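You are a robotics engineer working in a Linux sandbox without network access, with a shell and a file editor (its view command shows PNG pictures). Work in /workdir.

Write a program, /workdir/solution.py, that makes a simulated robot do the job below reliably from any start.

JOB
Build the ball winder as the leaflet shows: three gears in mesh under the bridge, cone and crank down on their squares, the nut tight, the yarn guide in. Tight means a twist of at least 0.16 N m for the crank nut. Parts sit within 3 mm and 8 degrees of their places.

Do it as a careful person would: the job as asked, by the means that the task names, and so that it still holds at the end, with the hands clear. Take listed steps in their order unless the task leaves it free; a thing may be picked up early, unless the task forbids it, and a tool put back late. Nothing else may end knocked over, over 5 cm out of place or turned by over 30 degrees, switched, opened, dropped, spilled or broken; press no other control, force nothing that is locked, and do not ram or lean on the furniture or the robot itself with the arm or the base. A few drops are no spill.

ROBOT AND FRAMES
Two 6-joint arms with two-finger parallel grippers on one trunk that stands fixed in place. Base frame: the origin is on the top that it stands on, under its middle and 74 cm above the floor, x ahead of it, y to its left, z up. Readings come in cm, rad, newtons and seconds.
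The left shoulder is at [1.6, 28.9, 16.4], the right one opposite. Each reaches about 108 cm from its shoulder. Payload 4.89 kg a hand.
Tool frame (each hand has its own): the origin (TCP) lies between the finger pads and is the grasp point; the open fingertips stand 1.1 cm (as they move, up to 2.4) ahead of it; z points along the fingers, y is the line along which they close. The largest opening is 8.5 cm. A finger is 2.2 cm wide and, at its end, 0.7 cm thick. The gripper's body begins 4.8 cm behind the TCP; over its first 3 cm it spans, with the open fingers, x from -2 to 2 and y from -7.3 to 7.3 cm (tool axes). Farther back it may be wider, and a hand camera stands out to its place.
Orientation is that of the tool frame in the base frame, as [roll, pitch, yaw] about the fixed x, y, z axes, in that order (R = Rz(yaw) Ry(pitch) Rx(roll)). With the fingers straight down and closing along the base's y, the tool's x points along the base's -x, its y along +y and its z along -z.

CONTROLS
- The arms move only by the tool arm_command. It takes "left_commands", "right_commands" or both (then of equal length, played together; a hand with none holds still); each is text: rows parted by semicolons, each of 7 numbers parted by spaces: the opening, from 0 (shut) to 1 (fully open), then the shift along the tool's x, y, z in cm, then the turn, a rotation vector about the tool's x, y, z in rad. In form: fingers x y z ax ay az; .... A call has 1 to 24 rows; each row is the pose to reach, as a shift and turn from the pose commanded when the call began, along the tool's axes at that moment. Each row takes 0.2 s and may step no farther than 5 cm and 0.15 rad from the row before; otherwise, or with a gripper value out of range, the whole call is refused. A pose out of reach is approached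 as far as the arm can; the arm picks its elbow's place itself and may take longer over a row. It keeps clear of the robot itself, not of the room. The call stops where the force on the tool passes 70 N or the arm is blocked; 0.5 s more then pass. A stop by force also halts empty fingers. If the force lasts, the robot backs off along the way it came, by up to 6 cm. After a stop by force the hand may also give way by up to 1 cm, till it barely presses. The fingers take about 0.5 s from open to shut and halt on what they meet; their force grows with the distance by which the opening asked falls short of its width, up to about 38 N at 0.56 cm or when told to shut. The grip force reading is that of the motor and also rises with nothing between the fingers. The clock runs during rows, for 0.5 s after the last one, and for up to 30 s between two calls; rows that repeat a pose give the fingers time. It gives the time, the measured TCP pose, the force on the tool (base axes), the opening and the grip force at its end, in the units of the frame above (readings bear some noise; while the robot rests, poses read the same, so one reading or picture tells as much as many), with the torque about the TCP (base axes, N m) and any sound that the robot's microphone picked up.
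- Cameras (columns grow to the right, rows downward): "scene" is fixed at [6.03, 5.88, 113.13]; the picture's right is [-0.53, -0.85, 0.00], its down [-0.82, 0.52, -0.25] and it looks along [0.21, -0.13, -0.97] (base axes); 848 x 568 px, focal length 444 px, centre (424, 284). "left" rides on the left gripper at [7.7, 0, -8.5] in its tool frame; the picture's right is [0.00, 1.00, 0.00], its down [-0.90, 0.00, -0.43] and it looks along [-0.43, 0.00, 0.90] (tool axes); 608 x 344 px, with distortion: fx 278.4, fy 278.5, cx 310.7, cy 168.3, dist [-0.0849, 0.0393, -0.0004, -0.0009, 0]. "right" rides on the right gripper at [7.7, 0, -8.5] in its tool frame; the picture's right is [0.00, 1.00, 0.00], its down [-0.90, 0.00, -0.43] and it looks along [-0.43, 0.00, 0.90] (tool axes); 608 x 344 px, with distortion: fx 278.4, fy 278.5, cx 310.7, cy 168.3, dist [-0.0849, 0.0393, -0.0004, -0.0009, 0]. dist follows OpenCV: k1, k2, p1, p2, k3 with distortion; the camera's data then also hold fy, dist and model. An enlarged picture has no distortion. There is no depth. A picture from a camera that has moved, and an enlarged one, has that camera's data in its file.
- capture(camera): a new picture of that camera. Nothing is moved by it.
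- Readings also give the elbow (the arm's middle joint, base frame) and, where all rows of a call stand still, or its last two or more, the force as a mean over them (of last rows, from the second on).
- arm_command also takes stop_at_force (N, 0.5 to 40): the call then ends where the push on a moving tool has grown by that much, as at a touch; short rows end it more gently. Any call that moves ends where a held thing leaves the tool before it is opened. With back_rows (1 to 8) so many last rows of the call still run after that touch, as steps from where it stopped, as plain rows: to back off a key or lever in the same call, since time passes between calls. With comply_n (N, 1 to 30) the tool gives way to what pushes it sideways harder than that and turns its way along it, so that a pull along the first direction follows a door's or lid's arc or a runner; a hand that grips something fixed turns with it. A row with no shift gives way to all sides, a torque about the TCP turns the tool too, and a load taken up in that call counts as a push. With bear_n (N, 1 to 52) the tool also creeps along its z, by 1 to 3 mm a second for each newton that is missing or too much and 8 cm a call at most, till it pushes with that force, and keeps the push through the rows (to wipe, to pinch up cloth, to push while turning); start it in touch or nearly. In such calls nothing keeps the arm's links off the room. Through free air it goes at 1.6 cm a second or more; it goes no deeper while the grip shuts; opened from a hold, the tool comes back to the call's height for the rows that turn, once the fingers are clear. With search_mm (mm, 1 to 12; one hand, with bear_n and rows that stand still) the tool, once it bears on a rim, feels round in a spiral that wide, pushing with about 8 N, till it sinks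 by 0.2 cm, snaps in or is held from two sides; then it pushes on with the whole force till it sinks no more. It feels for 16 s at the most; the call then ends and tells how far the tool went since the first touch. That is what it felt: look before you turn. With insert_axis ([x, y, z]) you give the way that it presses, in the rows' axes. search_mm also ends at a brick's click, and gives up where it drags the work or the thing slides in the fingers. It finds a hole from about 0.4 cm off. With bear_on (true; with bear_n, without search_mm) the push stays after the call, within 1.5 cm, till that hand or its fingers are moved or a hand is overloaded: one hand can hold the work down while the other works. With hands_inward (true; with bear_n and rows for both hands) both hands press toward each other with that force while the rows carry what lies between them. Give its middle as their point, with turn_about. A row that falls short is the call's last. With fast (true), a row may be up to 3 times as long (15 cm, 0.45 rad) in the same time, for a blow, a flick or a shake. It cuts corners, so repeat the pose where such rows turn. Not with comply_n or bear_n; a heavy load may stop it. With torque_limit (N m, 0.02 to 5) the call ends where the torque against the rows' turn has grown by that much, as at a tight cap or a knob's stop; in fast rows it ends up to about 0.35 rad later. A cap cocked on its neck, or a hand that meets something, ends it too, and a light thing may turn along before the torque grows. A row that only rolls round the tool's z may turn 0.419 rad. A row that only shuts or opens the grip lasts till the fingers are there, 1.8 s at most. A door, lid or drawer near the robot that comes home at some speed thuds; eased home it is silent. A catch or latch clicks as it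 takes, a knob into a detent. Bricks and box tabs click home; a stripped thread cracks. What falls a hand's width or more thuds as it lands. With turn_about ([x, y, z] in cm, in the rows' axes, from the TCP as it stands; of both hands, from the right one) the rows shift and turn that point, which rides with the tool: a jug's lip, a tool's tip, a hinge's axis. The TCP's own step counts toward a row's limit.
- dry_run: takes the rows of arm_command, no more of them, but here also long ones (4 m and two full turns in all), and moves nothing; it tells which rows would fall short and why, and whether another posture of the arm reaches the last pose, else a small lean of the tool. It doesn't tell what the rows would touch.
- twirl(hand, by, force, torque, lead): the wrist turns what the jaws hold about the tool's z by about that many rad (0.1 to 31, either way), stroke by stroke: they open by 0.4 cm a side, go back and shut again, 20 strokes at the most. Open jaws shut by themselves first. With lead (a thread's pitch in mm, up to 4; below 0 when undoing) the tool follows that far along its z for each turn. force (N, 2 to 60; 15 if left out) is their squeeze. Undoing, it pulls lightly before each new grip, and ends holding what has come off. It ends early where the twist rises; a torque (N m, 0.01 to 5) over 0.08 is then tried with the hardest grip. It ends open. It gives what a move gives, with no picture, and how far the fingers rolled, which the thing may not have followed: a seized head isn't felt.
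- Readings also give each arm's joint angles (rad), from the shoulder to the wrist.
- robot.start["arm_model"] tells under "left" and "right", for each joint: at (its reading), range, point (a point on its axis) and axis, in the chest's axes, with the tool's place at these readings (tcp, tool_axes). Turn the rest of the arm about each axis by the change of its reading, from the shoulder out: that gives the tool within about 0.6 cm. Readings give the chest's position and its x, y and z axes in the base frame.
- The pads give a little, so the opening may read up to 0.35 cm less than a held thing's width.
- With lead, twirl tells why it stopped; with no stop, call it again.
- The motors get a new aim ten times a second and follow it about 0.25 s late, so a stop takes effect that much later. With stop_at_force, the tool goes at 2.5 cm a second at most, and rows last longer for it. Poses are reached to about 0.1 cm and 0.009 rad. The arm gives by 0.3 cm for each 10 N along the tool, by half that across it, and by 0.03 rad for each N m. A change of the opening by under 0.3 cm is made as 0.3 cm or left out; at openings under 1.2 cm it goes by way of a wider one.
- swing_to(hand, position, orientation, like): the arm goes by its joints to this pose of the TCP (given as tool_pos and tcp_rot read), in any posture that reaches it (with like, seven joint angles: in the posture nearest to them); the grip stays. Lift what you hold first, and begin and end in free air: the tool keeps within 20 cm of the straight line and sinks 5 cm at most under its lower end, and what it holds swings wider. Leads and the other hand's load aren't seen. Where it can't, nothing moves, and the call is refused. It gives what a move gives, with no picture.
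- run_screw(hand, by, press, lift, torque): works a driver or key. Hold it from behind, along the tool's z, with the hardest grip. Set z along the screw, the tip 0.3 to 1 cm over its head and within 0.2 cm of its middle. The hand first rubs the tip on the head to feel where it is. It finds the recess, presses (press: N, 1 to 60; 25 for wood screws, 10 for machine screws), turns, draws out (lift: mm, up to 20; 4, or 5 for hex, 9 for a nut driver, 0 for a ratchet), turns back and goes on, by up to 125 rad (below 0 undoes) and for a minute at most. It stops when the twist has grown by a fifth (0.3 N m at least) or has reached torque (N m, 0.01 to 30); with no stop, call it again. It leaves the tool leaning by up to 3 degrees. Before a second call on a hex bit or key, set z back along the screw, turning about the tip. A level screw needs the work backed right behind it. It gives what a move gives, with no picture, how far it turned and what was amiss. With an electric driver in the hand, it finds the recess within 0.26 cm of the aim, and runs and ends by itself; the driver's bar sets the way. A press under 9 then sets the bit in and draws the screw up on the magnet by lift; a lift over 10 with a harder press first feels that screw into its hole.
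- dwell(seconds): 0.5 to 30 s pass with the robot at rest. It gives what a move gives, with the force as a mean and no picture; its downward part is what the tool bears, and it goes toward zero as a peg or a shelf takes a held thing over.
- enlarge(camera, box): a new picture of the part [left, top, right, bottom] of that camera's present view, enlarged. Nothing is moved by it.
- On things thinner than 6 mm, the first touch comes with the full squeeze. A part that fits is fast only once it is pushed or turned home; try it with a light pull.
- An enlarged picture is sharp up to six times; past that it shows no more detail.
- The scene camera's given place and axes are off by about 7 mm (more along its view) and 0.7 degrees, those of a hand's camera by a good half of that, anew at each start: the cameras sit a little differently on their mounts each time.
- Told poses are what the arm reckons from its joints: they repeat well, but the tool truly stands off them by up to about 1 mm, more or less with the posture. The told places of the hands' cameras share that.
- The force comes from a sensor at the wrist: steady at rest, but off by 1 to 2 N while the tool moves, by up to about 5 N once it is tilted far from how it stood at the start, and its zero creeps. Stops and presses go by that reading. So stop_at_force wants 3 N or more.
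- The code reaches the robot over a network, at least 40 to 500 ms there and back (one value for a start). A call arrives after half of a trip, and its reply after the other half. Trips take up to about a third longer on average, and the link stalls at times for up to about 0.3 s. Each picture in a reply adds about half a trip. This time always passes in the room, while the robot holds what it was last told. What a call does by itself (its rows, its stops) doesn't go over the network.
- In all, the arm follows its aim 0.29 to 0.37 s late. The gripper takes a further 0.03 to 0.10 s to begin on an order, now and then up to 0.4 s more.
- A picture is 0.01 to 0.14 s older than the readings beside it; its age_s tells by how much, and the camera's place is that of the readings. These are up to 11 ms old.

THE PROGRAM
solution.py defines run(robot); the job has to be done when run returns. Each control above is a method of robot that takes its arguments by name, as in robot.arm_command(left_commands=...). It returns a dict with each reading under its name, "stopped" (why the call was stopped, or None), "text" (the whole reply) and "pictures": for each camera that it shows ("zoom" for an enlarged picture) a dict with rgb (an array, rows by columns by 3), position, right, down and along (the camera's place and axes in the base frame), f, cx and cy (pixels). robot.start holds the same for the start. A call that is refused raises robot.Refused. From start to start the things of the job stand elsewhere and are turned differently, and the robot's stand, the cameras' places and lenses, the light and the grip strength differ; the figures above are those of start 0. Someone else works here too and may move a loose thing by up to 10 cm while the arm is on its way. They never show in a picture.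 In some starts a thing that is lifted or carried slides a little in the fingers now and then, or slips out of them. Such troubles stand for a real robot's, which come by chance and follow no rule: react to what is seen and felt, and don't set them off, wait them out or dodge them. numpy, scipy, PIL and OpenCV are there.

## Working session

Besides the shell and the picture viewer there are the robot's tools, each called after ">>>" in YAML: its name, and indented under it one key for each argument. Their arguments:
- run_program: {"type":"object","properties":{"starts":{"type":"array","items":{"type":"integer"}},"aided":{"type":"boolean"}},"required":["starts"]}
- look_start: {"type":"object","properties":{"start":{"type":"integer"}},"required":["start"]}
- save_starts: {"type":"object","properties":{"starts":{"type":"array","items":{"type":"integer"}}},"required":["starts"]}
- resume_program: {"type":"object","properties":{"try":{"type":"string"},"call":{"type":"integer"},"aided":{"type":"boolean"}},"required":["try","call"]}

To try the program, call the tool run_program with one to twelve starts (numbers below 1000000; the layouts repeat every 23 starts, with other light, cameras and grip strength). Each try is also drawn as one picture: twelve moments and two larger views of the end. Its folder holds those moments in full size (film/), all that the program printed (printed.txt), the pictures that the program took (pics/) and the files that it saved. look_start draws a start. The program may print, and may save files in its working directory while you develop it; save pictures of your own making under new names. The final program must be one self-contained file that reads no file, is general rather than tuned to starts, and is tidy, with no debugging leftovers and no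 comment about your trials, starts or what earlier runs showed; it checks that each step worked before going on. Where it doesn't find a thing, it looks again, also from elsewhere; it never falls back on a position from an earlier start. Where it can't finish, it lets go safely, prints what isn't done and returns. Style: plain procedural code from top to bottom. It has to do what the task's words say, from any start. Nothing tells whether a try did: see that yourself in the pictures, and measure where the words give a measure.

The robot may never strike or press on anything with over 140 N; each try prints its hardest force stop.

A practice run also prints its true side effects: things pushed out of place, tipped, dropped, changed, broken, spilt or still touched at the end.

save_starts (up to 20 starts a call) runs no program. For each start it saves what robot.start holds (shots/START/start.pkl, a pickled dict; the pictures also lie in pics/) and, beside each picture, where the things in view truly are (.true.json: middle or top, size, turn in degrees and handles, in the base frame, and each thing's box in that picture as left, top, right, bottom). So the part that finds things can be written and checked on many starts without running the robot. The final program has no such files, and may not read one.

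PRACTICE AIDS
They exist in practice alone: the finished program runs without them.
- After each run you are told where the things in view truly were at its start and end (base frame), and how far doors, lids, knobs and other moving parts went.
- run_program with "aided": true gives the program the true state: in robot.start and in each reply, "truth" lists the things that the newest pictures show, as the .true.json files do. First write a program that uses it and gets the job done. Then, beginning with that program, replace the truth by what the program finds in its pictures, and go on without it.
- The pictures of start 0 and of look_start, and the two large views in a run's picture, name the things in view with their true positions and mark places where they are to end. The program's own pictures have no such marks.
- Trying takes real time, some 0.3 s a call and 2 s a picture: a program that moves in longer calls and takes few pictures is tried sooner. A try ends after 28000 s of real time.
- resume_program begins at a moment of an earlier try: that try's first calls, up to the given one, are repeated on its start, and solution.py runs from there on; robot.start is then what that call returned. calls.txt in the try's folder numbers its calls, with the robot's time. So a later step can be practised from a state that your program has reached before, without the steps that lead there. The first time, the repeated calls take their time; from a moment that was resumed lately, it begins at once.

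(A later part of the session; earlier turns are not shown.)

```bash
cd /workdir && cat src/c_fit.py src/d_arm.py src/e_room.py
```

```text
# ---------------------------------------------------------------- fitting shapes to pictures

def project(shot, points):
    q = apply(inv(shot["pose"]), points)
    return q[..., :2] / np.maximum(q[..., 2:], 0.5) * shot["f"] + (shot["cx"], shot["cy"])


def rays(shot, pixels):
    pixels = np.atleast_2d(pixels)
    way = np.c_[(pixels - (shot["cx"], shot["cy"])) / shot["f"], np.ones(len(pixels))] @ shot["pose"][:3, :3].T
    return way / np.linalg.norm(way, axis=1, keepdims=True)


def on_level(shot, pixels, z):
    way, eye = rays(shot, pixels), shot["pose"][:3, 3]
    return eye + way * ((z - eye[2]) / np.minimum(way[:, 2], -1e-3))[:, None]


def in_picture(shot, uv, border=3):
    height, width = shot["rgb"].shape[:2]
    return ((uv > border) & (uv < (width - 1 - border, height - 1 - border))).all(-1)


def sample(image, uv):
    uv = uv.astype(np.float32)
    return cv2.remap(image, uv[..., 0], uv[..., 1], cv2.INTER_LINEAR, borderMode=cv2.BORDER_REPLICATE)


def visible_edges(shape, T, shot, others=(), most=700):
    """Edge points of the shape that this picture can show: place, tangent and weight, in the shape's frame."""
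    eye = apply(inv(T), shot["pose"][:3, 3])
    f1, f2 = shape["n1"] @ eye > shape["level1"], shape["n2"] @ eye > shape["level2"]
    keep = np.nonzero((f1 != f2) | (f1 & shape["sharp"]))[0]
    keep = keep[in_picture(shot, project(shot, apply(T, shape["point"][keep])))]
    stride = 1 + len(keep) // (2 * most)
    keep = keep[::stride]
    if len(keep):
        hiding = shape["planes"] + move_planes(inv(T), [*others, *shot["hiding"]])
        keep = keep[~crosses(hiding, shape["lifted"][keep], eye[None])]
    return shape["point"][keep], shape["tangent"][keep], (shape["weight"] * np.where(f1 & f2, 0.5, 1.0))[keep] * stride


def edge_profiles(shot, points, tangents, reach):
    """The change of colour across each edge point, for steps of one pixel out to the reach."""
    uv = project(shot, points)
    along = project(shot, points + 0.01 * tangents) - uv
    along /= np.linalg.norm(along, axis=1, keepdims=True) + 1e-12
    across = np.c_[-along[:, 1], along[:, 0]]
    line = uv[:, None] + np.arange(-reach - 2, reach + 3)[:, None] * across[:, None]
    colour = sum(sample(shot["lab"], line + s * along[:, None]) for s in (-1.5, 0, 1.5)) / 3
    return np.linalg.norm(colour[:, 2:] - colour[:, :-2], axis=2) / 2, across


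def match_edges(shot, points, tangents, reach):
    """For each edge point: the way across it, the offset of the picture's edge in pixels, and how clear that is."""
    slope, across = edge_profiles(shot, points, tangents, reach)
    inner, steps = slope[:, 1:-1], np.arange(-reach, reach + 1)
    peak = (inner >= slope[:, :-2]) & (inner > slope[:, 2:])
    merit = peak * inner / (inner + 4.0) * np.exp(-1.5 * (steps / reach) ** 2)
    k, n = merit.argmax(1), np.arange(len(points))
    a, b, c = slope[n, k], slope[n, k + 1], slope[n, k + 2]
    offset = steps[k] + 0.5 * (a - c) / np.minimum(a - 2 * b + c, -1e-6)
    return across, np.clip(offset, -reach, reach), peak[n, k] * b ** 2 / (b ** 2 + 6.0)


def edge_equations(shot, T, edges, reach, centre):
    """Weighted equations for a small move of the shape (a shift, and a turn about centre), in pixels."""
    points, tangents = apply(T, edges[0]), edges[1] @ T[:3, :3].T
    across, offset, clear = match_edges(shot, points, tangents, reach)
    q = apply(inv(shot["pose"]), points)
    way = np.c_[across, -(across * q[:, :2]).sum(1) / q[:, 2]] * (shot["f"] / q[:, 2:]) @ shot["pose"][:3, :3].T
    weight = np.sqrt(edges[2] * clear / (1 + (offset / (0.35 * reach)) ** 2))
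    return np.c_[way, np.cross(points - centre, way)] * weight[:, None], offset * weight


def edge_support(shape, T, shots, others=()):
    """The share of the shape's visible edges that the pictures bear out, from 0 to 1."""
    found, total = 0.0, 1e-9
    for shot in shots:
        points, tangents, weight = visible_edges(shape, T, shot, others)
        if len(points):
            _, offset, clear = match_edges(shot, apply(T, points), tangents @ T[:3, :3].T, 4)
            found += (weight * clear * np.exp(-(offset / 1.5) ** 2)).sum()
            total += weight.sum()
    return found / total


def moved(T, step, centre):
    return pose(centre) @ from_vector(step) @ pose(-centre) @ T


def fit_edges(shape, T, shots, slack=(0.2, 0.1, 0.05), stiff=(0, 0, 0, 0, 0, 0), others=()):
    """Move the shape until its edges lie on those of the pictures; stiff holds back single ways of moving."""
    gone, stiff = np.zeros(6), np.array(stiff, float)
    for reach_cm in slack:
        edges = [visible_edges(shape, T, shot, others) for shot in shots]
        for _ in range(3):
            centre = apply(T, shape["middle"])
            A, b = [np.diag(stiff), np.diag([8.0] * 3 + [15.0] * 3)], [-stiff * gone, np.zeros(6)]
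            for shot, seen in zip(shots, edges):
                if len(seen[0]):
                    reach = max(3, int(reach_cm * shot["f"] / np.linalg.norm(centre - shot["pose"][:3, 3]) + 0.5))
                    rows, offsets = edge_equations(shot, T, seen, reach, centre)
                    A.append(rows)
                    b.append(offsets)
            step = np.linalg.lstsq(np.vstack(A), np.concatenate(b), rcond=None)[0]
            T, gone = moved(T, step, centre), gone + step
    return T


def edge_fields(shot, scale):
    """For eight directions, how much each pixel of the shrunk picture looks like an edge across that direction."""
    lab = cv2.resize(shot["lab"], None, fx=scale, fy=scale, interpolation=cv2.INTER_AREA)
    gx, gy = cv2.Sobel(lab, -1, 1, 0) / 8, cv2.Sobel(lab, -1, 0, 1) / 8
    total = (gx ** 2 + gy ** 2).sum(2) + 1e-6
    ways = np.arange(8) * np.pi / 8
    fields = [total / (total + 8) * (((gx * np.cos(a) + gy * np.sin(a)) ** 2).sum(2) / total) ** 3 for a in ways]
    return np.array([np.pad(cv2.GaussianBlur(f.astype(np.float32), (0, 0), 0.6), 1) for f in fields])


def best_matches(shape, guesses, shots, radius, step, others=(), ways=np.eye(3)[:2]):
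    """Slide each guess along two ways and rate how its edges meet those of the pictures: (rating, pose), best first."""
    line = np.arange(-round(radius / step), round(radius / step) + 1) * step
    grid = np.array([(a, b) for a in line for b in line if np.hypot(a, b) <= radius + step / 2]) @ ways
    middle = apply(guesses[0], shape["middle"])
    scales = [min(1.0, 1.3 * np.linalg.norm(middle - s["pose"][:3, 3]) / s["f"] / step) for s in shots]
    fields = [edge_fields(shot, scale) for shot, scale in zip(shots, scales)]
    found = []
    for T in guesses:
        rating, total = np.zeros(len(grid)), 0.0
        for shot, scale, field in zip(shots, scales, fields):
            points, tangents, weight = visible_edges(shape, T, shot, others, 110)
            if len(points):
                points = apply(T, points)
                along = project(shot, points + 0.01 * tangents @ T[:3, :3].T) - project(shot, points)
                way = np.round(np.arctan2(along[:, 0], -along[:, 1]) * 8 / np.pi).astype(int) % 8
                x, y, z = (apply(inv(shot["pose"]), points).T[:, None] + (grid @ shot["pose"][:3, :3]).T[..., None])
                zoom = scale * shot["f"] / np.maximum(z, 0.5)
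                u = np.clip(x * zoom + (shot["cx"] + 0.5) * scale + 1, 0, field.shape[2] - 1).astype(int)
                v = np.clip(y * zoom + (shot["cy"] + 0.5) * scale + 1, 0, field.shape[1] - 1).astype(int)
                rating += field[way, v, u] @ weight
                total += weight.sum()
        k = rating.argmax()
        found.append((rating[k] / (total + 2 * shape["size"]), pose(grid[k]) @ T))
    return sorted(found, key=lambda match: -match[0])


# ---------------------------------------------------------------- the arms

HANDS = ("left", "right")
SIDE = dict(left=1.0, right=-1.0)
WIDEST = 8.5
CAMERA = pose((7.7, 0, -8.5), np.array([[0, -0.9028, -0.43], [1, 0, 0], [0, -0.43, 0.9028]]))


def down(yaw=0.0, lean=0.0):
    """Fingers down. At yaw 0 the camera is on the robot's side; a lean swings the fingers toward the camera."""
    return spin(yaw) @ turn((0, 1, 0), 180 + lean)


def tool_pose(cell, hand):
    now = cell["now"]
    return pose(now[hand + "_tool_pos"], Rotation.from_euler("xyz", now[hand + "_tcp_rot"]).as_matrix())


def read_arm(start, hand):
    model, chest = start["arm_model"][hand], np.array(start["chest position"])
    real = [k for k, (low, high) in enumerate(model["range"]) if high > low]
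    axes = Rotation.from_matrix(np.array(model["tool_axes"]).T).as_matrix()
    return dict(real=real, at=np.array(model["at"])[real], range=np.array(model["range"])[real],
                point=np.array(model["point"])[real] + chest, axis=np.array([unit(model["axis"][k]) for k in real]),
                tool=pose(model["tcp"] + chest, axes))


def forward(arm, angles):
    """The tool's pose at these joint angles, and a point on each joint's axis and its direction."""
    R, t, points, axes = np.eye(3), np.zeros(3), [], []
    for point, axis, change in zip(arm["point"], arm["axis"], angles - arm["at"]):
        points.append(R @ point + t)
        axes.append(R @ axis)
        R = R @ cv2.Rodrigues(axis * change)[0]
        t = points[-1] - R @ point
    return pose(t, R) @ arm["tool"], np.array(points), np.array(axes)


def joints_for(arm, goal, seed=None):
    """Joint angles that put the tool at the goal, in the arm's usual posture; None where there are none."""
    angles = np.array(arm["at"] if seed is None else seed)
    for _ in range(30):
        T, points, axes = forward(arm, angles)
        wrist = apply(T, (0, 0, -24.0))
        error = np.r_[(apply(goal, (0, 0, -24.0)) - wrist) / 30, np.cross(T[:3, 2], goal[:3, 2])]
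        if np.abs(error).max() < 1e-4:
            roll = np.radians(heading(inv(T) @ goal)) * np.sign(axes[5] @ T[:3, 2])
            angles[5] = wrap(angles[5] + roll, 2 * np.pi)
            inside = (angles > arm["range"][:, 0] + 0.06) & (angles < arm["range"][:, 1] - 0.06)
            return angles if inside.all() and angles[4] > 0.3 else None
        across = axes[:5] - np.outer(axes[:5] @ T[:3, 2], T[:3, 2])
        rates = np.c_[np.cross(axes[:5], wrist - points[:5]) / 30, across]
        step = np.linalg.solve(rates @ rates.T + 1e-4 * np.eye(5), rates @ error)
        angles[:5] += step * min(1.0, 0.35 / np.abs(step).max())
    return None


def between(a, b, part):
    return a @ from_vector(to_vector(inv(a) @ b) * part)


def in_steps(start, goals, length=4.6, angle=0.135):
    """The poses along straight lines through the goals, no farther apart than this."""
    steps = []
    for goal in goals:
        v = to_vector(inv(start) @ goal)
        n = int(max(1, np.ceil(np.linalg.norm(v[:3]) / length), np.ceil(np.linalg.norm(v[3:]) / angle)))
        steps += [start @ from_vector(v * k / n) for k in range(1, n + 1)]
        start = goal
    return steps


def as_rows(start, poses):
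    """The poses as shifts and turns from the start; a turn may run on past half a round."""
    rows = [np.zeros(6)]
    for T in poses:
        v = to_vector(inv(start) @ T)
        rows.append(min(v, v - np.r_[0, 0, 0, 2 * np.pi * unit(v[3:])], key=lambda w: np.linalg.norm(w - rows[-1])))
    return np.array(rows)


def as_commands(hand, rows, width):
    return {hand + "_commands": ";".join(" ".join("%.4f" % v for v in (min(1, width / WIDEST), *row)) for row in rows)}


def take_reply(cell, hand, reply, aimed=None):
    """Keep the readings. The commanded pose is followed as long as the measured one stays with it."""
    cell["now"], cell["moved"] = reply, True
    at = tool_pose(cell, hand)
    off = np.ones(6) if aimed is None or reply["stopped"] else np.abs(to_vector(inv(aimed) @ at))
    cell["aim"][hand] = between(aimed, at, 0.4) if off[:3].max() < 0.1 and off[3:].max() < 0.01 else at
    return reply


def move(cell, hand, goals, width=None, length=4.6, **options):
    """Move the tool along straight lines through the goals. Tells whether it went all the way."""
    if width is not None:
        cell["width"][hand] = min(width, WIDEST)
    steps = in_steps(cell["aim"][hand], goals, length)
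    while steps:
        rows = as_rows(cell["aim"][hand], steps[:24])
        change = np.diff(rows, axis=0)
        fits = (np.linalg.norm(change[:, :3], axis=1) < 4.99) & (np.linalg.norm(change[:, 3:], axis=1) < 0.149)
        count = int(np.cumprod(fits).sum())
        if count == 0:
            return False
        commands = as_commands(hand, rows[1:count + 1], cell["width"][hand])
        if take_reply(cell, hand, cell["robot"].arm_command(**commands, **options), steps[count - 1])["stopped"]:
            return False
        steps = steps[count:]
    return np.linalg.norm(tool_pose(cell, hand)[:3, 3] - goals[-1][:3, 3]) < 0.5


# ---------------------------------------------------------------- room to move in

def tips_ahead(width):
    """How far the fingertips stand ahead of the TCP at this opening."""
    return np.sqrt(5.75 ** 2 - (width / 2 - 0.55) ** 2) - 3.3


@lru_cache(maxsize=None)
def hand_shape(width):
    tip, gap = tips_ahead(width), width / 2
    finger = [(1.1, gap, gap + 0.7, tip), (1.1, gap, gap + 1.35, tip - 0.7), (1.1, gap, gap + 1.35, tip - 3.8)]
    links = [(1.4, gap, gap + 1.5, tip - 3.4), (2.0, gap, gap + 2.9, tip - 4.5), (2.0, 1.0, max(6.3, gap + 3), -7.0),
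             (2.0, 1.0, max(6.3, gap + 3), -9.0)]
    solids = [np.vstack([rect(x, (outer - inner) / 2, z, 0, side * (outer + inner) / 2) for x, inner, outer, z in part])
              for part in (finger, links) for side in (1, -1)]
    solids += [block(2.0, 3.8, -8.0, -4.8), lathe([(3.9, -7.8), (4.5, -15.0), (4.5, -19.0)], n=12),
               block(1.3, 1.8, -12.8, -8.2, -5.0), block(3.0, 1.0, -14.0, -11.5, 6.0),
               block(1.9, 2.2, -12.5, -7.6, 8.6)]
    return make_shape(solids, spacing=0.8)


def furniture(cell):
    """The table, the feet of the arms, the camera's mast, and the ground behind the board where the leaflet leans."""
    solids = [block(200, 200, -10, 0), lathe([(5.2, -1), (5.2, 90)], n=12), block(4.5, 3.2, 6, 12, 4.5)]
    solids += [lathe([(7.8, -1), (7.8, 3), (6.6, 9), (6.6, 23)], *cell["arm"][hand]["point"][0][:2], 16) for hand in HANDS]
    if "board" in cell["at"]:
        solids.append(apply(cell["at"]["board"], np.vstack([rect(11, 27, -1, 28.2), rect(7, 27, 27.5, 32.2)])))
    return [planes_of(points) for points in solids]


def gap_between(shape, T, other, U):
    """About the distance between two things (below 0: they overlap); 3 stands for any wider one."""
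    gap = 3.0
    for a, b, relative in ((shape, other, inv(U) @ T), (other, shape, inv(T) @ U)):
        points = apply(relative, a["skin"])
        points = points[((points > b["corners"].min(0) - 3) & (points < b["corners"].max(0) + 3)).all(1)]
        if len(points):
            gap = min(gap, clearance(b["bulk"], points).min())
    return gap


def room_around(cell, shape, T, skip=()):
    gaps = [gap_between(shape, T, SHAPES[name], U) for name, U in cell["at"].items() if name not in skip]
    return min([clearance(cell["furniture"], apply(T, shape["skin"])).min(), *gaps])


def room_for_hand(cell, hand, T, width, skip=()):
    """The free room around the hand at this pose, around its wrist and around what it holds."""
    name, grip = cell["held"].get(hand, (None, None))
    room = room_around(cell, hand_shape(round(width, 1)), T, (name, *skip))
    room = min(room, clearance(cell["furniture"], apply(T, [(0, 0, -24)]))[0] - 6)
    return min(room, room_around(cell, SHAPES[name], T @ grip, (name, *skip))) if name else room


def sight_blocks(cell, shots, name):
    """The other things that may stand between the cameras and this one."""
    return [planes for other, U in cell["at"].items() if other not in (name, "board")
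            and any(in_picture(s, project(s, apply(U, SHAPES[other]["skin"]))).any() for s in shots)
            for planes in move_planes(U, SHAPES[other]["bulk"])] + cell["furniture"][1:]


def resting(cell, name, spot, R):
    """The pose of a thing that is turned like R and lies on the board or the table with its middle over the spot."""
    shape, R = SHAPES[name], R[:3, :3]
    T = pose(np.r_[spot[:2], 0] - R @ shape["middle"], R)
    if name in ("board", "base"):
        return pose((*T[:2, 3], 0), R)
    corners = apply(T, shape["corners"])
    over = np.abs(apply(inv(cell["at"]["board"]), corners)[:, :2]) < (16, 41) if "board" in cell["at"] else [[True]]
    return shift(0, 0, (BOARD_TOP * np.all(over, 1) - corners[:, 2]).max()) @ T


def joints_now(cell, hand):
    return np.array(cell["now"][hand + "_joint angles"])[cell["arm"][hand]["real"]]


def in_reach(cell, hand, path):
    """Asks the robot whether the arm can follow this path without meeting itself."""
    rows = as_rows(cell["aim"][hand], path)[np.unique(np.linspace(1, len(path), 24).round().astype(int))]
    try:
        return "short" not in cell["robot"].dry_run(**as_commands(hand, rows, cell["width"][hand]))["text"]
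    except cell["robot"].Refused:
        return False


def by_joints(arm, a, b):
    """The poses that the tool passes when the joints turn evenly from a to b; None where one is out of reach."""
    first, last, path = joints_for(arm, a), joints_for(arm, b), [a]
    if first is None or last is None:
        return None
    count = int(np.abs(last - first).max() / 0.01) + 1
    for k in range(1, count):
        T = forward(arm, first + (last - first) * k / count)[0]
        step = to_vector(inv(path[-1]) @ T)
        if np.linalg.norm(step[:3]) > 3.8 or np.linalg.norm(step[3:]) > 0.11:
            path.append(T)
    return [*path, b]


def route(cell, hand, goal, width, then=()):
    """The lowest free way to the goal: out, up, over by the joints, and down. None where there is none."""
    start, asked = cell["aim"][hand], 0
    least = min(room_for_hand(cell, hand, T, width) for T in (start, goal))
    for needed, out, into in ((min(1.5, least - 0.2), 0, 0), *((min(0.5, least - 0.1), *ends) for ends in np.ndindex(2, 2))):
        first, last = start @ shift(0, 0, -6 * out), goal @ shift(0, 0, -6 * into)
        for height in (0, 10, 13, 16, 19, 23, 28, 34):
            if 0 < height <= min(first[2, 3], last[2, 3]):
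                continue
            over = by_joints(cell["arm"][hand], *(shift(0, 0, max(0, height - T[2, 3])) @ T for T in (first, last)))
            path = [start, first, *(over or ()), last, goal]
            path = [T for before, T in zip(path, path[1:]) if np.abs(T - before).max() > 1e-6] or [goal]
            if over and all(room_for_hand(cell, hand, T, width) >= needed for T in in_steps(start, path, 1.5, 0.1)):
                if in_reach(cell, hand, in_steps(start, [*path, *then])):
                    return path
                asked += 1
                if asked > 3:
                    return None
    return None


def travel(cell, hand, goal, width=None, then=()):
    """Send the other hand aside and take this one to the goal. Tells whether it got there."""
    other = HANDS[hand == "left"]
    if SIDE[other] * cell["aim"][other][1, 3] < 24 and other not in cell["held"]:
        park(cell, other)
    wide = cell["now"][hand + "_width"] if hand in cell["held"] else max(cell["width"][hand], width or 0)
    path = route(cell, hand, goal, wide, then)
    return path is not None and move(cell, hand, path, width)


def park(cell, hand):
    path = route(cell, hand, shift(40, SIDE[hand] * 36, 32) @ down(), cell["width"][hand])
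    return path is not None and move(cell, hand, path)
```

```bash
cd /workdir && cat src/f_find.py src/g_look.py
```

```text
# ---------------------------------------------------------------- finding things

# For each thing: the way in Lab in which its colour stands out, by about how much, and its breadth in cm.
LOOKS = dict(base=((-0.5, -1, -0.4), 20, 9), large=((-0.2, 1, 0), 35, 7), idler=((0, 0, 1), 25, 5),
             small=((-0.2, 0, -1), 40, 3.5), bridge=((0.2, 0.6, 0.8), 10, 5), cone=((1, -0.1, -0.8), 12, 8),
             crank=((-1, 0.5, -0.1), 22, 3.5), nut=((-1, -0.2, -0.4), 28, 2.8), guide=((-0.1, 0.6, 0.8), 10, 2.8))
# After how many degrees about its own axis a thing looks alike, and the step in which to try that turn.
REPEATS = dict(base=(360, 4), large=(15, 5), idler=(20, 5), small=(36, 9), bridge=(360, 4), cone=(1, 1),
               crank=(360, 10), nut=(22.5, 11.25), guide=(180, 15))
FLAT = (0, 0, 1e5, 1e6, 1e6, 0)
GRID = np.stack(np.broadcast_arrays(*np.meshgrid(np.arange(2, 66, 0.4), np.arange(-62, 62, 0.4)), 2.0), -1)
POSTURES = dict(upright=(0,), leaning=(12, 24, 36), fallen=(50, 65, 80, 90, 105, 125, 150, 180))


def new_shot(cell, picture, hand=None):
    axes = Rotation.from_matrix(np.array([picture[k] for k in ("right", "down", "along")]).T).as_matrix()
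    told, tools = pose(picture["position"], axes), {h: tool_pose(cell, h) for h in HANDS}
    lab = cv2.cvtColor(picture["rgb"].astype(np.float32) / 255, cv2.COLOR_RGB2Lab)
    hiding = [planes for h in HANDS for planes in
              move_planes(tools[h], hand_shape(round(cell["now"][h + "_width"], 1))["bulk"][:5 if h == hand else 9])]
    return dict(rgb=picture["rgb"], f=picture["f"], cx=picture["cx"], cy=picture["cy"], hiding=hiding, told=told,
                lab=cv2.GaussianBlur(lab, (0, 0), 0.8), pose=told @ cell["mount"].get(hand, np.eye(4)), hand=hand,
                tools=tools)


def orientations(name, posture):
    period, step = REPEATS[name]
    if posture == "fallen":
        step = max(step, period / 12)
    leans = [turn((np.cos(a), np.sin(a), 0), lean) for lean in POSTURES[posture]
             for a in np.linspace(0, 2 * np.pi, 1 + int(24 * np.sin(np.radians(lean)) + 0.5), endpoint=False)]
    return [lean @ spin(yaw) for lean in leans for yaw in np.arange(0, period, step)]


def guesses_at(cell, name, spot, posture):
    guesses = [resting(cell, name, spot, R) for R in orientations(name, posture)]
    raised = dict(bridge=0.8, guide=0.4).get(name, 0) if posture == "upright" else 0
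    return [shift(0, 0, raised) @ T for T in guesses]


def in_shadow(solids, shot):
    """Which places of the search grid the picture shows with one of the solids before them or just behind."""
    eye, hidden = shot["pose"][:3, 3], np.zeros(GRID.shape[:2], bool)
    floor = eye + (GRID - eye) * eye[2] / (eye[2] - GRID[0, 0, 2])
    for row in range(0, len(GRID), 10):
        ends = floor[row:row + 10].reshape(-1, 3)
        hidden[row:row + 10] = crosses([p - (0, 0, 0, 0.3) for p in solids], ends, eye[None]).reshape(-1, GRID.shape[1])
    return hidden


def coloured_spots(cell, name, shot):
    """Places where the picture has a patch of about this thing's colour and breadth, the clearest first."""
    way, usual, breadth = LOOKS[name]
    uv = project(shot, GRID)
    if "free" not in shot:
        shot["free"] = in_picture(shot, uv) & ~in_shadow(shot["hiding"] + cell["furniture"][1:], shot)
    known = sum(silhouette(SHAPES[other], T, shot) for other, T in cell["at"].items() if other not in (name, "board"))
    free = shot["free"] & (sample(cv2.dilate(np.uint8(known + 0 * shot["rgb"][..., 0]), np.ones((5, 5))), uv) == 0)
    if not free.any():
        return []
    value = sample(shot["lab"], uv) @ unit(way).astype(np.float32)
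    value = np.where(free, value - np.median(value[free]), 0) + 128
    around = cv2.medianBlur(np.clip(value, 0, 255).astype(np.uint8), int(breadth * 4) * 2 + 1)
    contrast = cv2.GaussianBlur((value - around) * free, (0, 0), breadth * 0.55) / usual
    peak = free & (contrast > 0.25) & (contrast == cv2.dilate(contrast, np.ones((int(breadth * 4) + 1,) * 2)))
    return GRID[peak][np.argsort(-contrast[peak])[:7 if breadth < 5 else 2]]


def silhouette(shape, T, shot):
    mask = np.zeros(shot["rgb"].shape[:2], np.uint8)
    for lump in shape["lumps"]:
        outline = cv2.convexHull(np.round(project(shot, apply(T, lump)) * 8).astype(np.int32))
        cv2.fillConvexPoly(mask, outline, 1, shift=3)
    return mask


def standing_out(name, T, shot):
    """How well the colours inside and around the thing's outline bear it out, from 0 to 1."""
    way, usual, _ = LOOKS[name]
    mask = silhouette(SHAPES[name], T, shot)
    band = 0.3 * shot["f"] / np.linalg.norm(T[:3, 3] - shot["pose"][:3, 3])
    away = cv2.distanceTransform(1 - mask, cv2.DIST_L2, 3)
    inside, outside = shot["lab"][mask > 0], shot["lab"][(away > band) & (away < 3 * band)]
    if len(inside) < 30 or len(outside) < 30:
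        return 0.0
    step = np.median(inside, 0) - np.median(outside, 0)
    cut = (np.median(outside, 0) + step / 2) @ unit(way)
    sorted_right = (inside @ unit(way) > cut).mean() + (outside @ unit(way) < cut).mean() - 1
    return max(0.0, sorted_right) * np.clip(step @ unit(way) / usual, 0, 1) * max(0.0, unit(step) @ unit(way)) ** 2


def sightings(cell, name, shots):
    """Where the wide pictures may show this thing: (merit, pose), the likeliest first."""
    shape, seen = SHAPES[name], []
    for shot in shots:
        others = sight_blocks(cell, [shot], name)
        for spot in coloured_spots(cell, name, shot):
            radius = dict(base=9.0, bridge=8.0, cone=4.0, crank=3.5, guide=3.5).get(name, 2.0)
            guesses = guesses_at(cell, name, spot, "upright")
            rating, T = best_matches(shape, guesses, [shot], radius, max(0.25, radius / 14), others)[0]
            seen.append((rating * standing_out(name, T, shot), T))
    places = []
    for merit, T in sorted(seen, key=lambda sighting: -sighting[0]):
        same = [place for place in places
                if np.linalg.norm((apply(place[1], shape["middle"]) - apply(T, shape["middle"]))[:2]) < 3]
        if same:
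            same[0][0] += 0.2 * merit
        else:
            places.append([merit, T])
    return sorted(places, key=lambda place: -place[0])


def find_board(cell, shots):
    """The board is the big sheet under the winder's base."""
    shape, best = SHAPES["board"], []
    for shot in shots:
        guesses = [pose(cell["at"]["base"][:3, 3]) @ spin(yaw) @ shift(8) for yaw in range(-12, 13, 2)]
        best.append(best_matches(shape, guesses, [shot], 12, 0.5, cell["furniture"][1:])[0][1])
    fits = [fit_edges(shape, T, shots, (0.8, 0.4), FLAT, cell["furniture"][1:]) for T in best]
    return max(fits, key=lambda T: edge_support(shape, T, shots, cell["furniture"][1:]))


# ---------------------------------------------------------------- looking

# The share of its edges that a close picture has to bear out before a thing counts as seen.
SUPPORT = dict(base=0.3, large=0.33, idler=0.33, small=0.33, bridge=0.33, crank=0.36, nut=0.3, cone=0.3, guide=0.33)


def take(cell, hand, name=None, T=None, margin=1.0):
    """A picture from this hand: of its whole view, or enlarged round the place where a thing should be."""
    if cell["moved"]:
        cell["now"], cell["moved"] = cell["robot"].dwell(seconds=0.5), False
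    lens = cell["robot"].start["pictures"][hand]
    size = np.array(lens["rgb"].shape[1::-1], float)
    middle, half = size / 2, size / 2
    if name:
        q = apply(inv(tool_pose(cell, hand) @ CAMERA @ cell["mount"][hand]) @ T, SHAPES[name]["corners"])
        uv = np.clip(q[:, :2] / np.maximum(q[:, 2:], 1.0) * lens["f"] * 0.97 + (lens["cx"], lens["cy"]), 0, size)
        half = size * np.clip(((np.ptp(uv, axis=0) / 2 + margin * lens["f"] / q[:, 2].mean()) / size).max(), 0.09, 0.5)
        middle = np.clip((uv.min(0) + uv.max(0)) / 2, half, size - half)
    reply = cell["robot"].enlarge(camera=hand, box=[int(round(v)) for v in (*(middle - half), *(middle + half))])
    return new_shot(cell, reply["pictures"]["zoom"], hand)


def view_pose(target, distance, yaw, lean):
    """The tool's pose from which its camera has the target a little below the fingers."""
    R = down(yaw, lean)
    return pose(target - apply(R, CAMERA[:3, 3] + distance * unit((-0.28, 0, 1)))) @ R


def look_at(cell, hand, name, T, avoid=()):
    """A close picture of a thing from well above it, and not from the ways to avoid. None if the arm can't get there."""
    target, views = apply(T, SHAPES[name]["middle"]), []
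    distance = 17 + 0.5 * SHAPES[name]["size"]
    for yaw in range(-180, 180, 30):
        for lean in (-10, 0, 15, 30):
            for more in (0, 6):
                goal = view_pose(target, distance + more, yaw, lean)
                angles, way = joints_for(cell["arm"][hand], goal), apply(goal, CAMERA[:3, 3]) - target
                if angles is not None and all(angle_between(way, other) > 22 for other in avoid):
                    slant = abs(angle_between(way, T[:3, 2]) - 30) if name == "guide" else angle_between(way, UP)
                    cost = np.abs(angles - joints_now(cell, hand)).max() + slant / 20 + more / 6
                    views.append((cost + abs(yaw) / (60 if name in ("base", "bridge") else 200), goal))
    blocks = [p for other, U in cell["at"].items() if other not in (name, "board", "base" if name in cell["done"] else 0)
              for p in move_planes(U, SHAPES[other]["bulk"]) if name != "base"] + cell["furniture"][1:]
    tries = 0
    for _, goal in sorted(views, key=lambda view: view[0]):
        if room_for_hand(cell, hand, goal, WIDEST) > 2 and not crosses(blocks, target[None], apply(goal, CAMERA[None, :3, 3]))[0]:
            if travel(cell, hand, goal, WIDEST):
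                return take(cell, hand, name, T, 2.0)
            tries += 1
            if tries > 5:
                break
    return None


def survey(cell, hand, sweep=0):
    """Wide pictures of this hand's side of the table: of the far part, then of the near one."""
    shots = []
    x, y, z, yaw = [(34, 24, 44, 0), (36, 40, 42, 20), (38, 10, 40, -15)][sweep % 3]
    for lean in (8, 35):
        R = down(SIDE[hand] * yaw, lean)
        if travel(cell, hand, pose(np.array([x, SIDE[hand] * y, z]) - apply(R, CAMERA[:3, 3])) @ R, WIDEST):
            shots.append(take(cell, hand))
    return shots


def calibrate(cell, hand):
    """Find how the camera really sits on this hand, from pictures of the winder's base taken all round it."""
    shape, base, seen = SHAPES["base"], cell["at"]["base"], []
    for yaw, lean in ((50, 0), (0, 12), (-50, 0)):
        if travel(cell, hand, view_pose(apply(base, (0, 0, 3)), 27, SIDE[hand] * yaw, lean), WIDEST):
            shot = take(cell, hand, "base", base, 1.5)
            guesses = [base @ spin(yaw) for yaw in (-3, 0, 3)]
            T = best_matches(shape, guesses, [shot], 2.5, 0.2)[0][1]
            T = fit_edges(shape, T, [shot], (0.5, 0.3, 0.2, 0.1, 0.1))
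            if edge_support(shape, T, [shot]) > SUPPORT["base"]:
                points = visible_edges(shape, T, shot, most=60)[0]
                seen.append((shot, points, project(shot, apply(T, points))))

    def misses(v):
        T = shift(*v[6:8]) @ base @ spin(v[8])
        errors = [project(dict(shot, pose=shot["told"] @ from_vector(v)), apply(T, points)) - uv for shot, points, uv in seen]
        return np.r_[np.concatenate(errors).ravel(), v[:3] * 6, v[3:6] * 250]

    if len(seen) < 2:
        return False
    v = least_squares(misses, np.zeros(9), x_scale=[1, 1, 1, 0.03, 0.03, 0.03, 1, 1, 3]).x
    cell["mount"][hand], cell["at"]["base"] = from_vector(v), shift(*v[6:8]) @ base @ spin(v[8])
    return True


def refined(name, T, shots, others, slack=(0.3, 0.2, 0.1, 0.06), stiff=(0, 0, 0, 0, 0, 0)):
    """Fit the thing from this pose on: (support, pose). A gear's square is tried at each of its teeth."""
    shape = SHAPES[name]
    T = fit_edges(shape, T, shots, slack, stiff, others)
    turns = dict(large=6, small=5).get(name, 1)
    options = [T @ spin(k * REPEATS[name][0]) for k in range(turns)]
    T = max(options, key=lambda U: edge_support(SQUARE, U, shots, others)) if turns > 1 else T
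    return edge_support(shape, T, shots, others), T


def likely(cell, name, T, shots):
    """Whether the thing could really be there: in full view, of the right colour, and resting on something."""
    skin = apply(T, SHAPES[name]["skin"])
    return (any(in_picture(shot, project(shot, skin)).mean() > 0.85 and standing_out(name, T, shot) > 0.08 for shot in shots)
            and skin[:, 2].min() > -0.5 and room_around(cell, SHAPES[name], T, [name]) < 0.6)


def locate(cell, name, shots, near, radius=2.0):
    """Find a thing that lies near this pose in close pictures: (support, pose)."""
    shape, others = SHAPES[name], sight_blocks(cell, shots, name)
    spot, best = apply(near, shape["middle"]), (0.0, near)
    for posture in POSTURES:
        guesses = guesses_at(cell, name, spot, posture) + [near]
        for _, T in best_matches(shape, guesses, shots, radius, 0.1 + shape["size"] / 80, others)[:4]:
            support, T = refined(name, T, shots, others)
            if support > best[0] and likely(cell, name, T, shots):
                best = (support, T)
        if best[0] > 1.5 * SUPPORT[name] and tilt_of(best[1]) < max(POSTURES[posture]) + 3:
            break
    return best


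def look_for(cell, name):
    """Look at the thing from close by; where it isn't as expected, search the table again. Gives the pictures."""
    places = [cell["at"][name]] if name in cell["at"] else []
    for sweep in range(4):
        for T in places:
            hands, shots = sorted(HANDS, key=lambda hand: -SIDE[hand] * T[1, 3]), []
            for _ in range(2):
                ways = [shot["pose"][:3, 3] - apply(T, SHAPES[name]["middle"]) for shot in shots]
                shot = look_at(cell, hands[0], name, T, ways) or look_at(cell, hands[1], name, T, ways)
                if shot is None:
                    break
                shots.append(shot)
                support, found = locate(cell, name, shots, T)
                if support > SUPPORT[name] * (1.3 if len(shots) == 1 else 1.0):
                    cell["at"][name] = found
                    return shots
                if support < 0.6 * SUPPORT[name]:
                    break
        last = cell["at"].pop(name, None)
        if sweep < 3:
            hands = sorted(HANDS, key=lambda hand: 0 if last is None else -SIDE[hand] * last[1, 3])
            wide = [shot for hand in hands for shot in survey(cell, hand, sweep)]
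            places = [T for _, T in sightings(cell, name, wide)[:3]]
    return None


def follow_base(cell, shots):
    """Measure the winder's base again; what sits on it goes along. Tells whether it was seen."""
    shape, old, others = SHAPES["base"], cell["at"]["base"], sight_blocks(cell, shots, "base")
    stiff = (30, 30, 150, 3e4, 3e4, 300)
    T = fit_edges(shape, old, shots, (0.2, 0.1, 0.1), stiff, others)
    support = edge_support(shape, T, shots, others)
    if support < 1.5 * SUPPORT["base"]:
        guesses = [old @ spin(yaw) for yaw in range(-20, 21, 2)]
        U = best_matches(shape, guesses, shots, 3.0, 0.2, others)[0][1]
        U = fit_edges(shape, U, shots, (0.3, 0.2, 0.1, 0.1), stiff, others)
        support, T = max((support, T), (edge_support(shape, U, shots, others), U), key=lambda fit: fit[0])
    if support > SUPPORT["base"]:
        for name in ("base", *cell["done"]):
            cell["at"][name] = pose(T[:3, 3]) @ spin(heading(T)) @ inv(old) @ cell["at"][name]
    return support > SUPPORT["base"]
```

```bash
cd /workdir && cat src/h_task.py src/i_hold.py
```

```text
# ---------------------------------------------------------------- taking hold

# Where a part may be held: x and y of the place, the least height there, the height that the fingertips keep above,
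# the part's width, the step between the turns of the hand (and the first turn), how far past the place the fingertips
# reach, and the greatest lean with which the part can be fitted (below 0: it has to be taken anew for that).
HOLDS = dict(large=[(0, 0, 2.6, 1.35, 2.2, (15, 0), 1.2, 40)],
             idler=[(0, 0, 1.9, 1.3, 2.2, (15, 0), 0.6, 30)],
             small=[(0, 0, 2.6, 1.35, 2.2, (15, 0), 1.2, 30)],
             bridge=[(0, y, 0.5, -9, 3.78, (180, 90), 0.8, 20) for y in (-0.5, 1.5, -2.5)],
             crank=[(2.2, 0, 0.8, 0.3, 2.6, (180, 0), 0.5, 20), (5.04, 0, 3.2, 1.5, 1.62, (15, 0), 1.0, -1)],
             nut=[(0, 0, 1.3, 0.35, 2.82, (22.5, 0), 0.9, 0), (0, 0, 1.2, -9, 2.82, (22.5, 0), 0.35, -1)],
             cone=[(0, 0, 5.6, 2.0, 3.75, (15, 0), 1.1, 20)],
             guide=[(0, 0, 7.2, 0, 1.2, (180, 0), 1.0, 50), (0, 0, 5.5, 0, 1.38, (180, 90), 0.3, 50)])
BACK = 6.5


def grasps(name):
    """All ways to hold the part: the tool's pose in the part's frame, the width, and a cost."""
    found = []
    for rank, (x, y, height, floor, width, (step, first), depth, most) in enumerate(HOLDS[name]):
        for lean in (0, *(s * a for a in (10, 20, 30, 40, 50, 60, 75, 90, 115, 135) for s in (1, -1))):
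            a = np.radians(abs(lean))
            z = max(height, floor + depth * np.cos(a) + 1.1 * np.sin(a))
            for yaw in np.arange(first, first + 360, step):
                T = shift(x, y, z) @ down(yaw, lean) @ shift(0, 0, depth - tips_ahead(width))
                fits = abs(lean) <= most
                found.append(dict(pose=T, width=width, fits=fits, cost=abs(lean) / 12 + 0.5 * rank + 8 * (not fits)))
    return found


def seats(cell, name):
    """The poses in which the part sits right on the winder, each with a cost."""
    base, at = cell["at"]["base"], cell["at"]
    turned = {other: heading(inv(base) @ at[other]) for other in ("large", "idler", "small") if other in cell["done"]}
    if name in ("idler", "small"):
        mate = "large" if name == "idler" else "idler"
        first = 90 - (0.5 + (90 + turned[mate]) * TEETH[mate] / 360) * 360 / TEETH[name]
        return [(0, base @ shift(0, AXLES[name], 2.4) @ spin(first + 360 * k / TEETH[name])) for k in range(TEETH[name])]
    if name == "crank":
        ways = [turned["large"] + 90 * k for k in range(4)]
        return [(abs(wrap(way - 180)) / 20, base @ shift(0, AXLES["large"], 6.0) @ spin(way)) for way in ways]
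    y, z, first, step = dict(large=(AXLES["large"], 2.4, 0, 90), bridge=(sum(DOWELS) / 2, 5.0, 0, 360),
                             nut=(AXLES["large"], THREAD_START, 0, 22.5), cone=(AXLES["small"], 6.0, 0, 15),
                             guide=(SOCKET, 2.54, 0, 180))[name]
    return [(0, base @ shift(0, y, z) @ spin(first + way)) for way in np.arange(0, 360, step)]


def awkward(cell, hand, T):
    """A cost for the arm's posture at this pose; None where it is out of reach."""
    angles = joints_for(cell["arm"][hand], T)
    if angles is None:
        return None
    return angle_between(T[:3, 2], -UP) / 15 + abs(angles[5]) / 1.5 + 8 * max(0, angles[2] - 2.55) + 8 * max(0, 0.9 - angles[2])


def places_for(cell, hand, name, grasp, targets):
    """Those of the target poses at which this hand can let go of the part, the best first: (cost, pose)."""
    rated = [(cost, awkward(cell, hand, T @ grasp["pose"]), T) for cost, T in targets]
    for cost, T in sorted([(a + b, T) for a, b, T in rated if b is not None], key=lambda place: place[0])[:12]:
        tool = T @ grasp["pose"]
        hand_open = hand_shape(round(grasp["width"] + 0.9, 1))
        if all(room_around(cell, hand_open, U, [name]) > 0.15 for U in (tool, tool @ shift(0, 0, -3))):
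            if joints_for(cell["arm"][hand], shift(0, 0, 8) @ tool) is not None:
                yield cost, T


def rests(cell, hand, name, now):
    """Poses in which the part can be put down on a free piece of the board, to be taken anew: each with a cost."""
    shape = SHAPES[name]
    spots = [apply(cell["at"]["board"], (x, y, 0)) for x in range(-11, 12, 2) for y in range(-36, 37, 3)]
    spots.sort(key=lambda spot: np.linalg.norm(spot[:2] - now[:2, 3]) + np.linalg.norm(spot[:2] - (36, SIDE[hand] * 18)))
    reach = max(4.0, np.linalg.norm(shape["corners"][:, :2] - shape["middle"][:2], axis=1).max())
    free = make_shape([lathe([(reach + 1.5, 1.2), (reach + 1.5, 5)], n=12)], spacing=0.7)
    spot = max(spots, key=lambda spot: min(0.0, room_around(cell, free, pose(spot), [name]) - 0.25))
    ways = [(0, np.eye(4))] + ([(8, pose(axes=now[:3, :3]))] if tilt_of(now) > 60 else [])
    if name == "nut" and tilt_of(now) > 30:
        axis = np.cross(UP, now[:3, 2])
        ways = [ways[0], (8, turn(axis if np.linalg.norm(axis) > 1e-6 else (1, 0, 0), 90 - tilt_of(now)) @ now)]
    return [(cost, resting(cell, name, spot, spin(yaw) @ R)) for cost, R in ways for yaw in range(0, 360, 30)]


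def plans_for(cell, name, hands):
    """Ways to take the part from where it lies, the best first."""
    now, rated, shape = cell["at"][name], [], SHAPES[name]
    for hand in hands:
        for grasp in grasps(name):
            tool = now @ grasp["pose"]
            cost = awkward(cell, hand, tool) if tool[2, 2] < -0.4 else None
            if cost is not None:
                rated.append((cost + grasp["cost"] + max(0, -SIDE[hand] * now[1, 3] / 8), hand, grasp))
    rated.sort(key=lambda option: option[0])
    waiting, targets, spare = [], seats(cell, name), {}
    for cost, hand, grasp in rated + [(np.inf, None, None)]:
        waiting.sort(key=lambda plan: plan["cost"])
        while waiting and waiting[0]["cost"] <= cost + 1.0:
            yield waiting.pop(0)
        if hand is None:
            return
        tool = now @ grasp["pose"]
        ready = tool @ shift(0, 0, -BACK)
        if gap_between(hand_shape(round(grasp["width"] + 0.4, 1)), tool, shape, now) < 0:
            continue
        if joints_for(cell["arm"][hand], ready) is None:
            continue
        options = []
        for extra in (1.8, 0.9):
            hand_open = hand_shape(round(grasp["width"] + extra, 1))
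            rooms = [room_around(cell, hand_open, tool @ shift(0, 0, -back), [name]) for back in (0, 0.7, 2.5, 4.5)]
            if rooms[0] > 0.12 and min(rooms[1:]) > 0.2:
                options.append((4 * max(0, 0.8 - min(rooms[1:])) + (1.8 - extra), grasp["width"] + extra))
        wide = [w for w in (min(WIDEST, grasp["width"] + 4), grasp["width"] + 1.8) if options
                and room_around(cell, hand_shape(round(w, 1)), ready) > 0.7]
        if not wide:
            continue
        place = next(places_for(cell, hand, name, grasp, targets), None) if grasp["fits"] else None
        direct = place is not None
        if not direct:
            spare.setdefault(hand, None)
            spare[hand] = spare[hand] or rests(cell, hand, name, now)
            place = next(places_for(cell, hand, name, grasp, spare[hand]), None)
        if place is not None:
            waiting.append(dict(grasp, hand=hand, direct=direct, wide=wide[0], opening=min(options)[1], ready=ready,
                                cost=cost + min(options)[0] + place[0] + 8 * (grasp["fits"] and not direct)))


def close_in(cell, name, shots):
    """Bring a hand over the part and look once more from there. Gives the plan to follow, or None."""
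    for _ in range(3):
        plans = plans_for(cell, name, HANDS)
        plan = next((plan for plan, _ in zip(plans, range(25))
                     if travel(cell, plan["hand"], plan["ready"], plan["wide"], [cell["at"][name] @ plan["pose"]])), None)
        if plan is None:
            return None
        hand, old = plan["hand"], cell["at"][name]
        shots = [*shots[-2:], take(cell, hand, name, old, 1.5)]
        others = sight_blocks(cell, shots, name)
        _, T = refined(name, old, shots, others)
        if min(edge_support(SHAPES[name], T, [shot], others) for shot in shots[-2:]) < SUPPORT[name]:
            _, T = locate(cell, name, shots, old)
            if edge_support(SHAPES[name], T, shots[-1:], others) < SUPPORT[name]:
                return None
        cell["at"][name] = T
        change = to_vector(inv(old) @ T)
        if np.linalg.norm(change[:3]) < 0.5 and np.linalg.norm(change[3:]) < 0.1:
            return plan
    return None


def held_at(cell, hand):
    return tool_pose(cell, hand) @ cell["held"][hand][1]


def holds(cell, hand, plan):
    return abs(cell["now"][hand + "_width"] - plan["width"]) < 0.5


def lift_clear(cell, hand, least=1.5):
    """Raise the held part straight up until it is off whatever it sat on."""
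    name, T = cell["held"][hand][0], held_at(cell, hand)
    under = [other for other in cell["at"] if other != "board"
             and gap_between(SHAPES[name], T, SHAPES[other], cell["at"][other]) < 0.1]
    rise = next((z for z in np.arange(least, 9, 0.5) if all(
        gap_between(SHAPES[name], shift(0, 0, z) @ T, SHAPES[other], cell["at"][other]) > 0.5 for other in under)), 9)
    if under:
        return slide(cell, hand, rise, 25)
    return move(cell, hand, [shift(0, 0, rise + 1) @ cell["aim"][hand]], length=0.8)


def pick_up(cell, name, plan):
    """Close the fingers on the part and lift it. Tells whether it is held."""
    hand, tool = plan["hand"], cell["at"][name] @ plan["pose"]
    move(cell, hand, [tool @ shift(0, 0, 1.5 - BACK)], plan["opening"])
    if move(cell, hand, [tool], length=0.5, stop_at_force=8):
        move(cell, hand, [tool], 0.0)
        if holds(cell, hand, plan):
            cell["held"][hand] = (name, inv(plan["pose"]))
            del cell["at"][name]
            lift_clear(cell, hand, ENTRY[name] + 0.5 if name == "guide" else 1.5)
            return holds(cell, hand, plan) or lose(cell, hand)
    let_go(cell, hand, plan["opening"])
    return False


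def lose(cell, hand):
    """The part is no longer in the fingers: it is to be looked for below them."""
    name, T = cell["held"][hand][0], held_at(cell, hand)
    del cell["held"][hand]
    cell["at"][name] = resting(cell, name, apply(T, SHAPES[name]["middle"]), spin(heading(T)))
    move(cell, hand, [shift(0, 0, 5) @ cell["aim"][hand]])
    return False


def let_go(cell, hand, opening):
    """Open the fingers and draw the hand back."""
    if hand in cell["held"]:
        cell["at"][cell["held"][hand][0]] = held_at(cell, hand)
        del cell["held"][hand]
    move(cell, hand, [cell["aim"][hand]], opening)
    move(cell, hand, [cell["aim"][hand] @ shift(0, 0, -BACK)], length=1.5)


def check_grip(cell, hand):
    """See how the part sits in the fingers, where it may have slid or swung. Tells whether it was seen there."""
    name, grip = cell["held"][hand]
    shot = take(cell, hand, name, held_at(cell, hand), 1.5)
    tool = shot["tools"][hand]
    support, T = refined(name, tool @ grip, [shot], (), (0.15, 0.1, 0.05))
    if support < 1.5 * SUPPORT[name]:
        pads = tool @ shift(0, 0, 1.5)
        guesses = [pads @ turn((0, 1, 0), swing) @ inv(pads) @ tool @ grip for swing in range(-40, 41, 4)]
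        for _, U in best_matches(SHAPES[name], guesses, [shot], 2.0, 0.1, ways=tool[:3, [0, 2]].T)[:3]:
            support, T = max((support, T), refined(name, U, [shot], (), (0.15, 0.1, 0.05)), key=lambda fit: fit[0])
    if support > SUPPORT[name]:
        cell["held"][hand] = (name, inv(tool) @ T)
    return support > SUPPORT[name]


def put_down(cell, name, plan):
    """Set the held part on a free piece of the board."""
    hand = plan["hand"]
    check_grip(cell, hand)
    grasp = dict(plan, pose=inv(cell["held"][hand][1]))
    for _, T in places_for(cell, hand, name, grasp, rests(cell, hand, name, held_at(cell, hand))):
        if travel(cell, hand, shift(0, 0, 2) @ T @ grasp["pose"], then=[T @ grasp["pose"]]) or not holds(cell, hand, plan):
            break
    if not holds(cell, hand, plan):
        return lose(cell, hand)
    low = apply(held_at(cell, hand), SHAPES[name]["corners"])[:, 2].min()
    move(cell, hand, [shift(0, 0, -low - 0.5) @ cell["aim"][hand]], length=0.25, stop_at_force=5)
    let_go(cell, hand, plan["width"] + 1.2)
```

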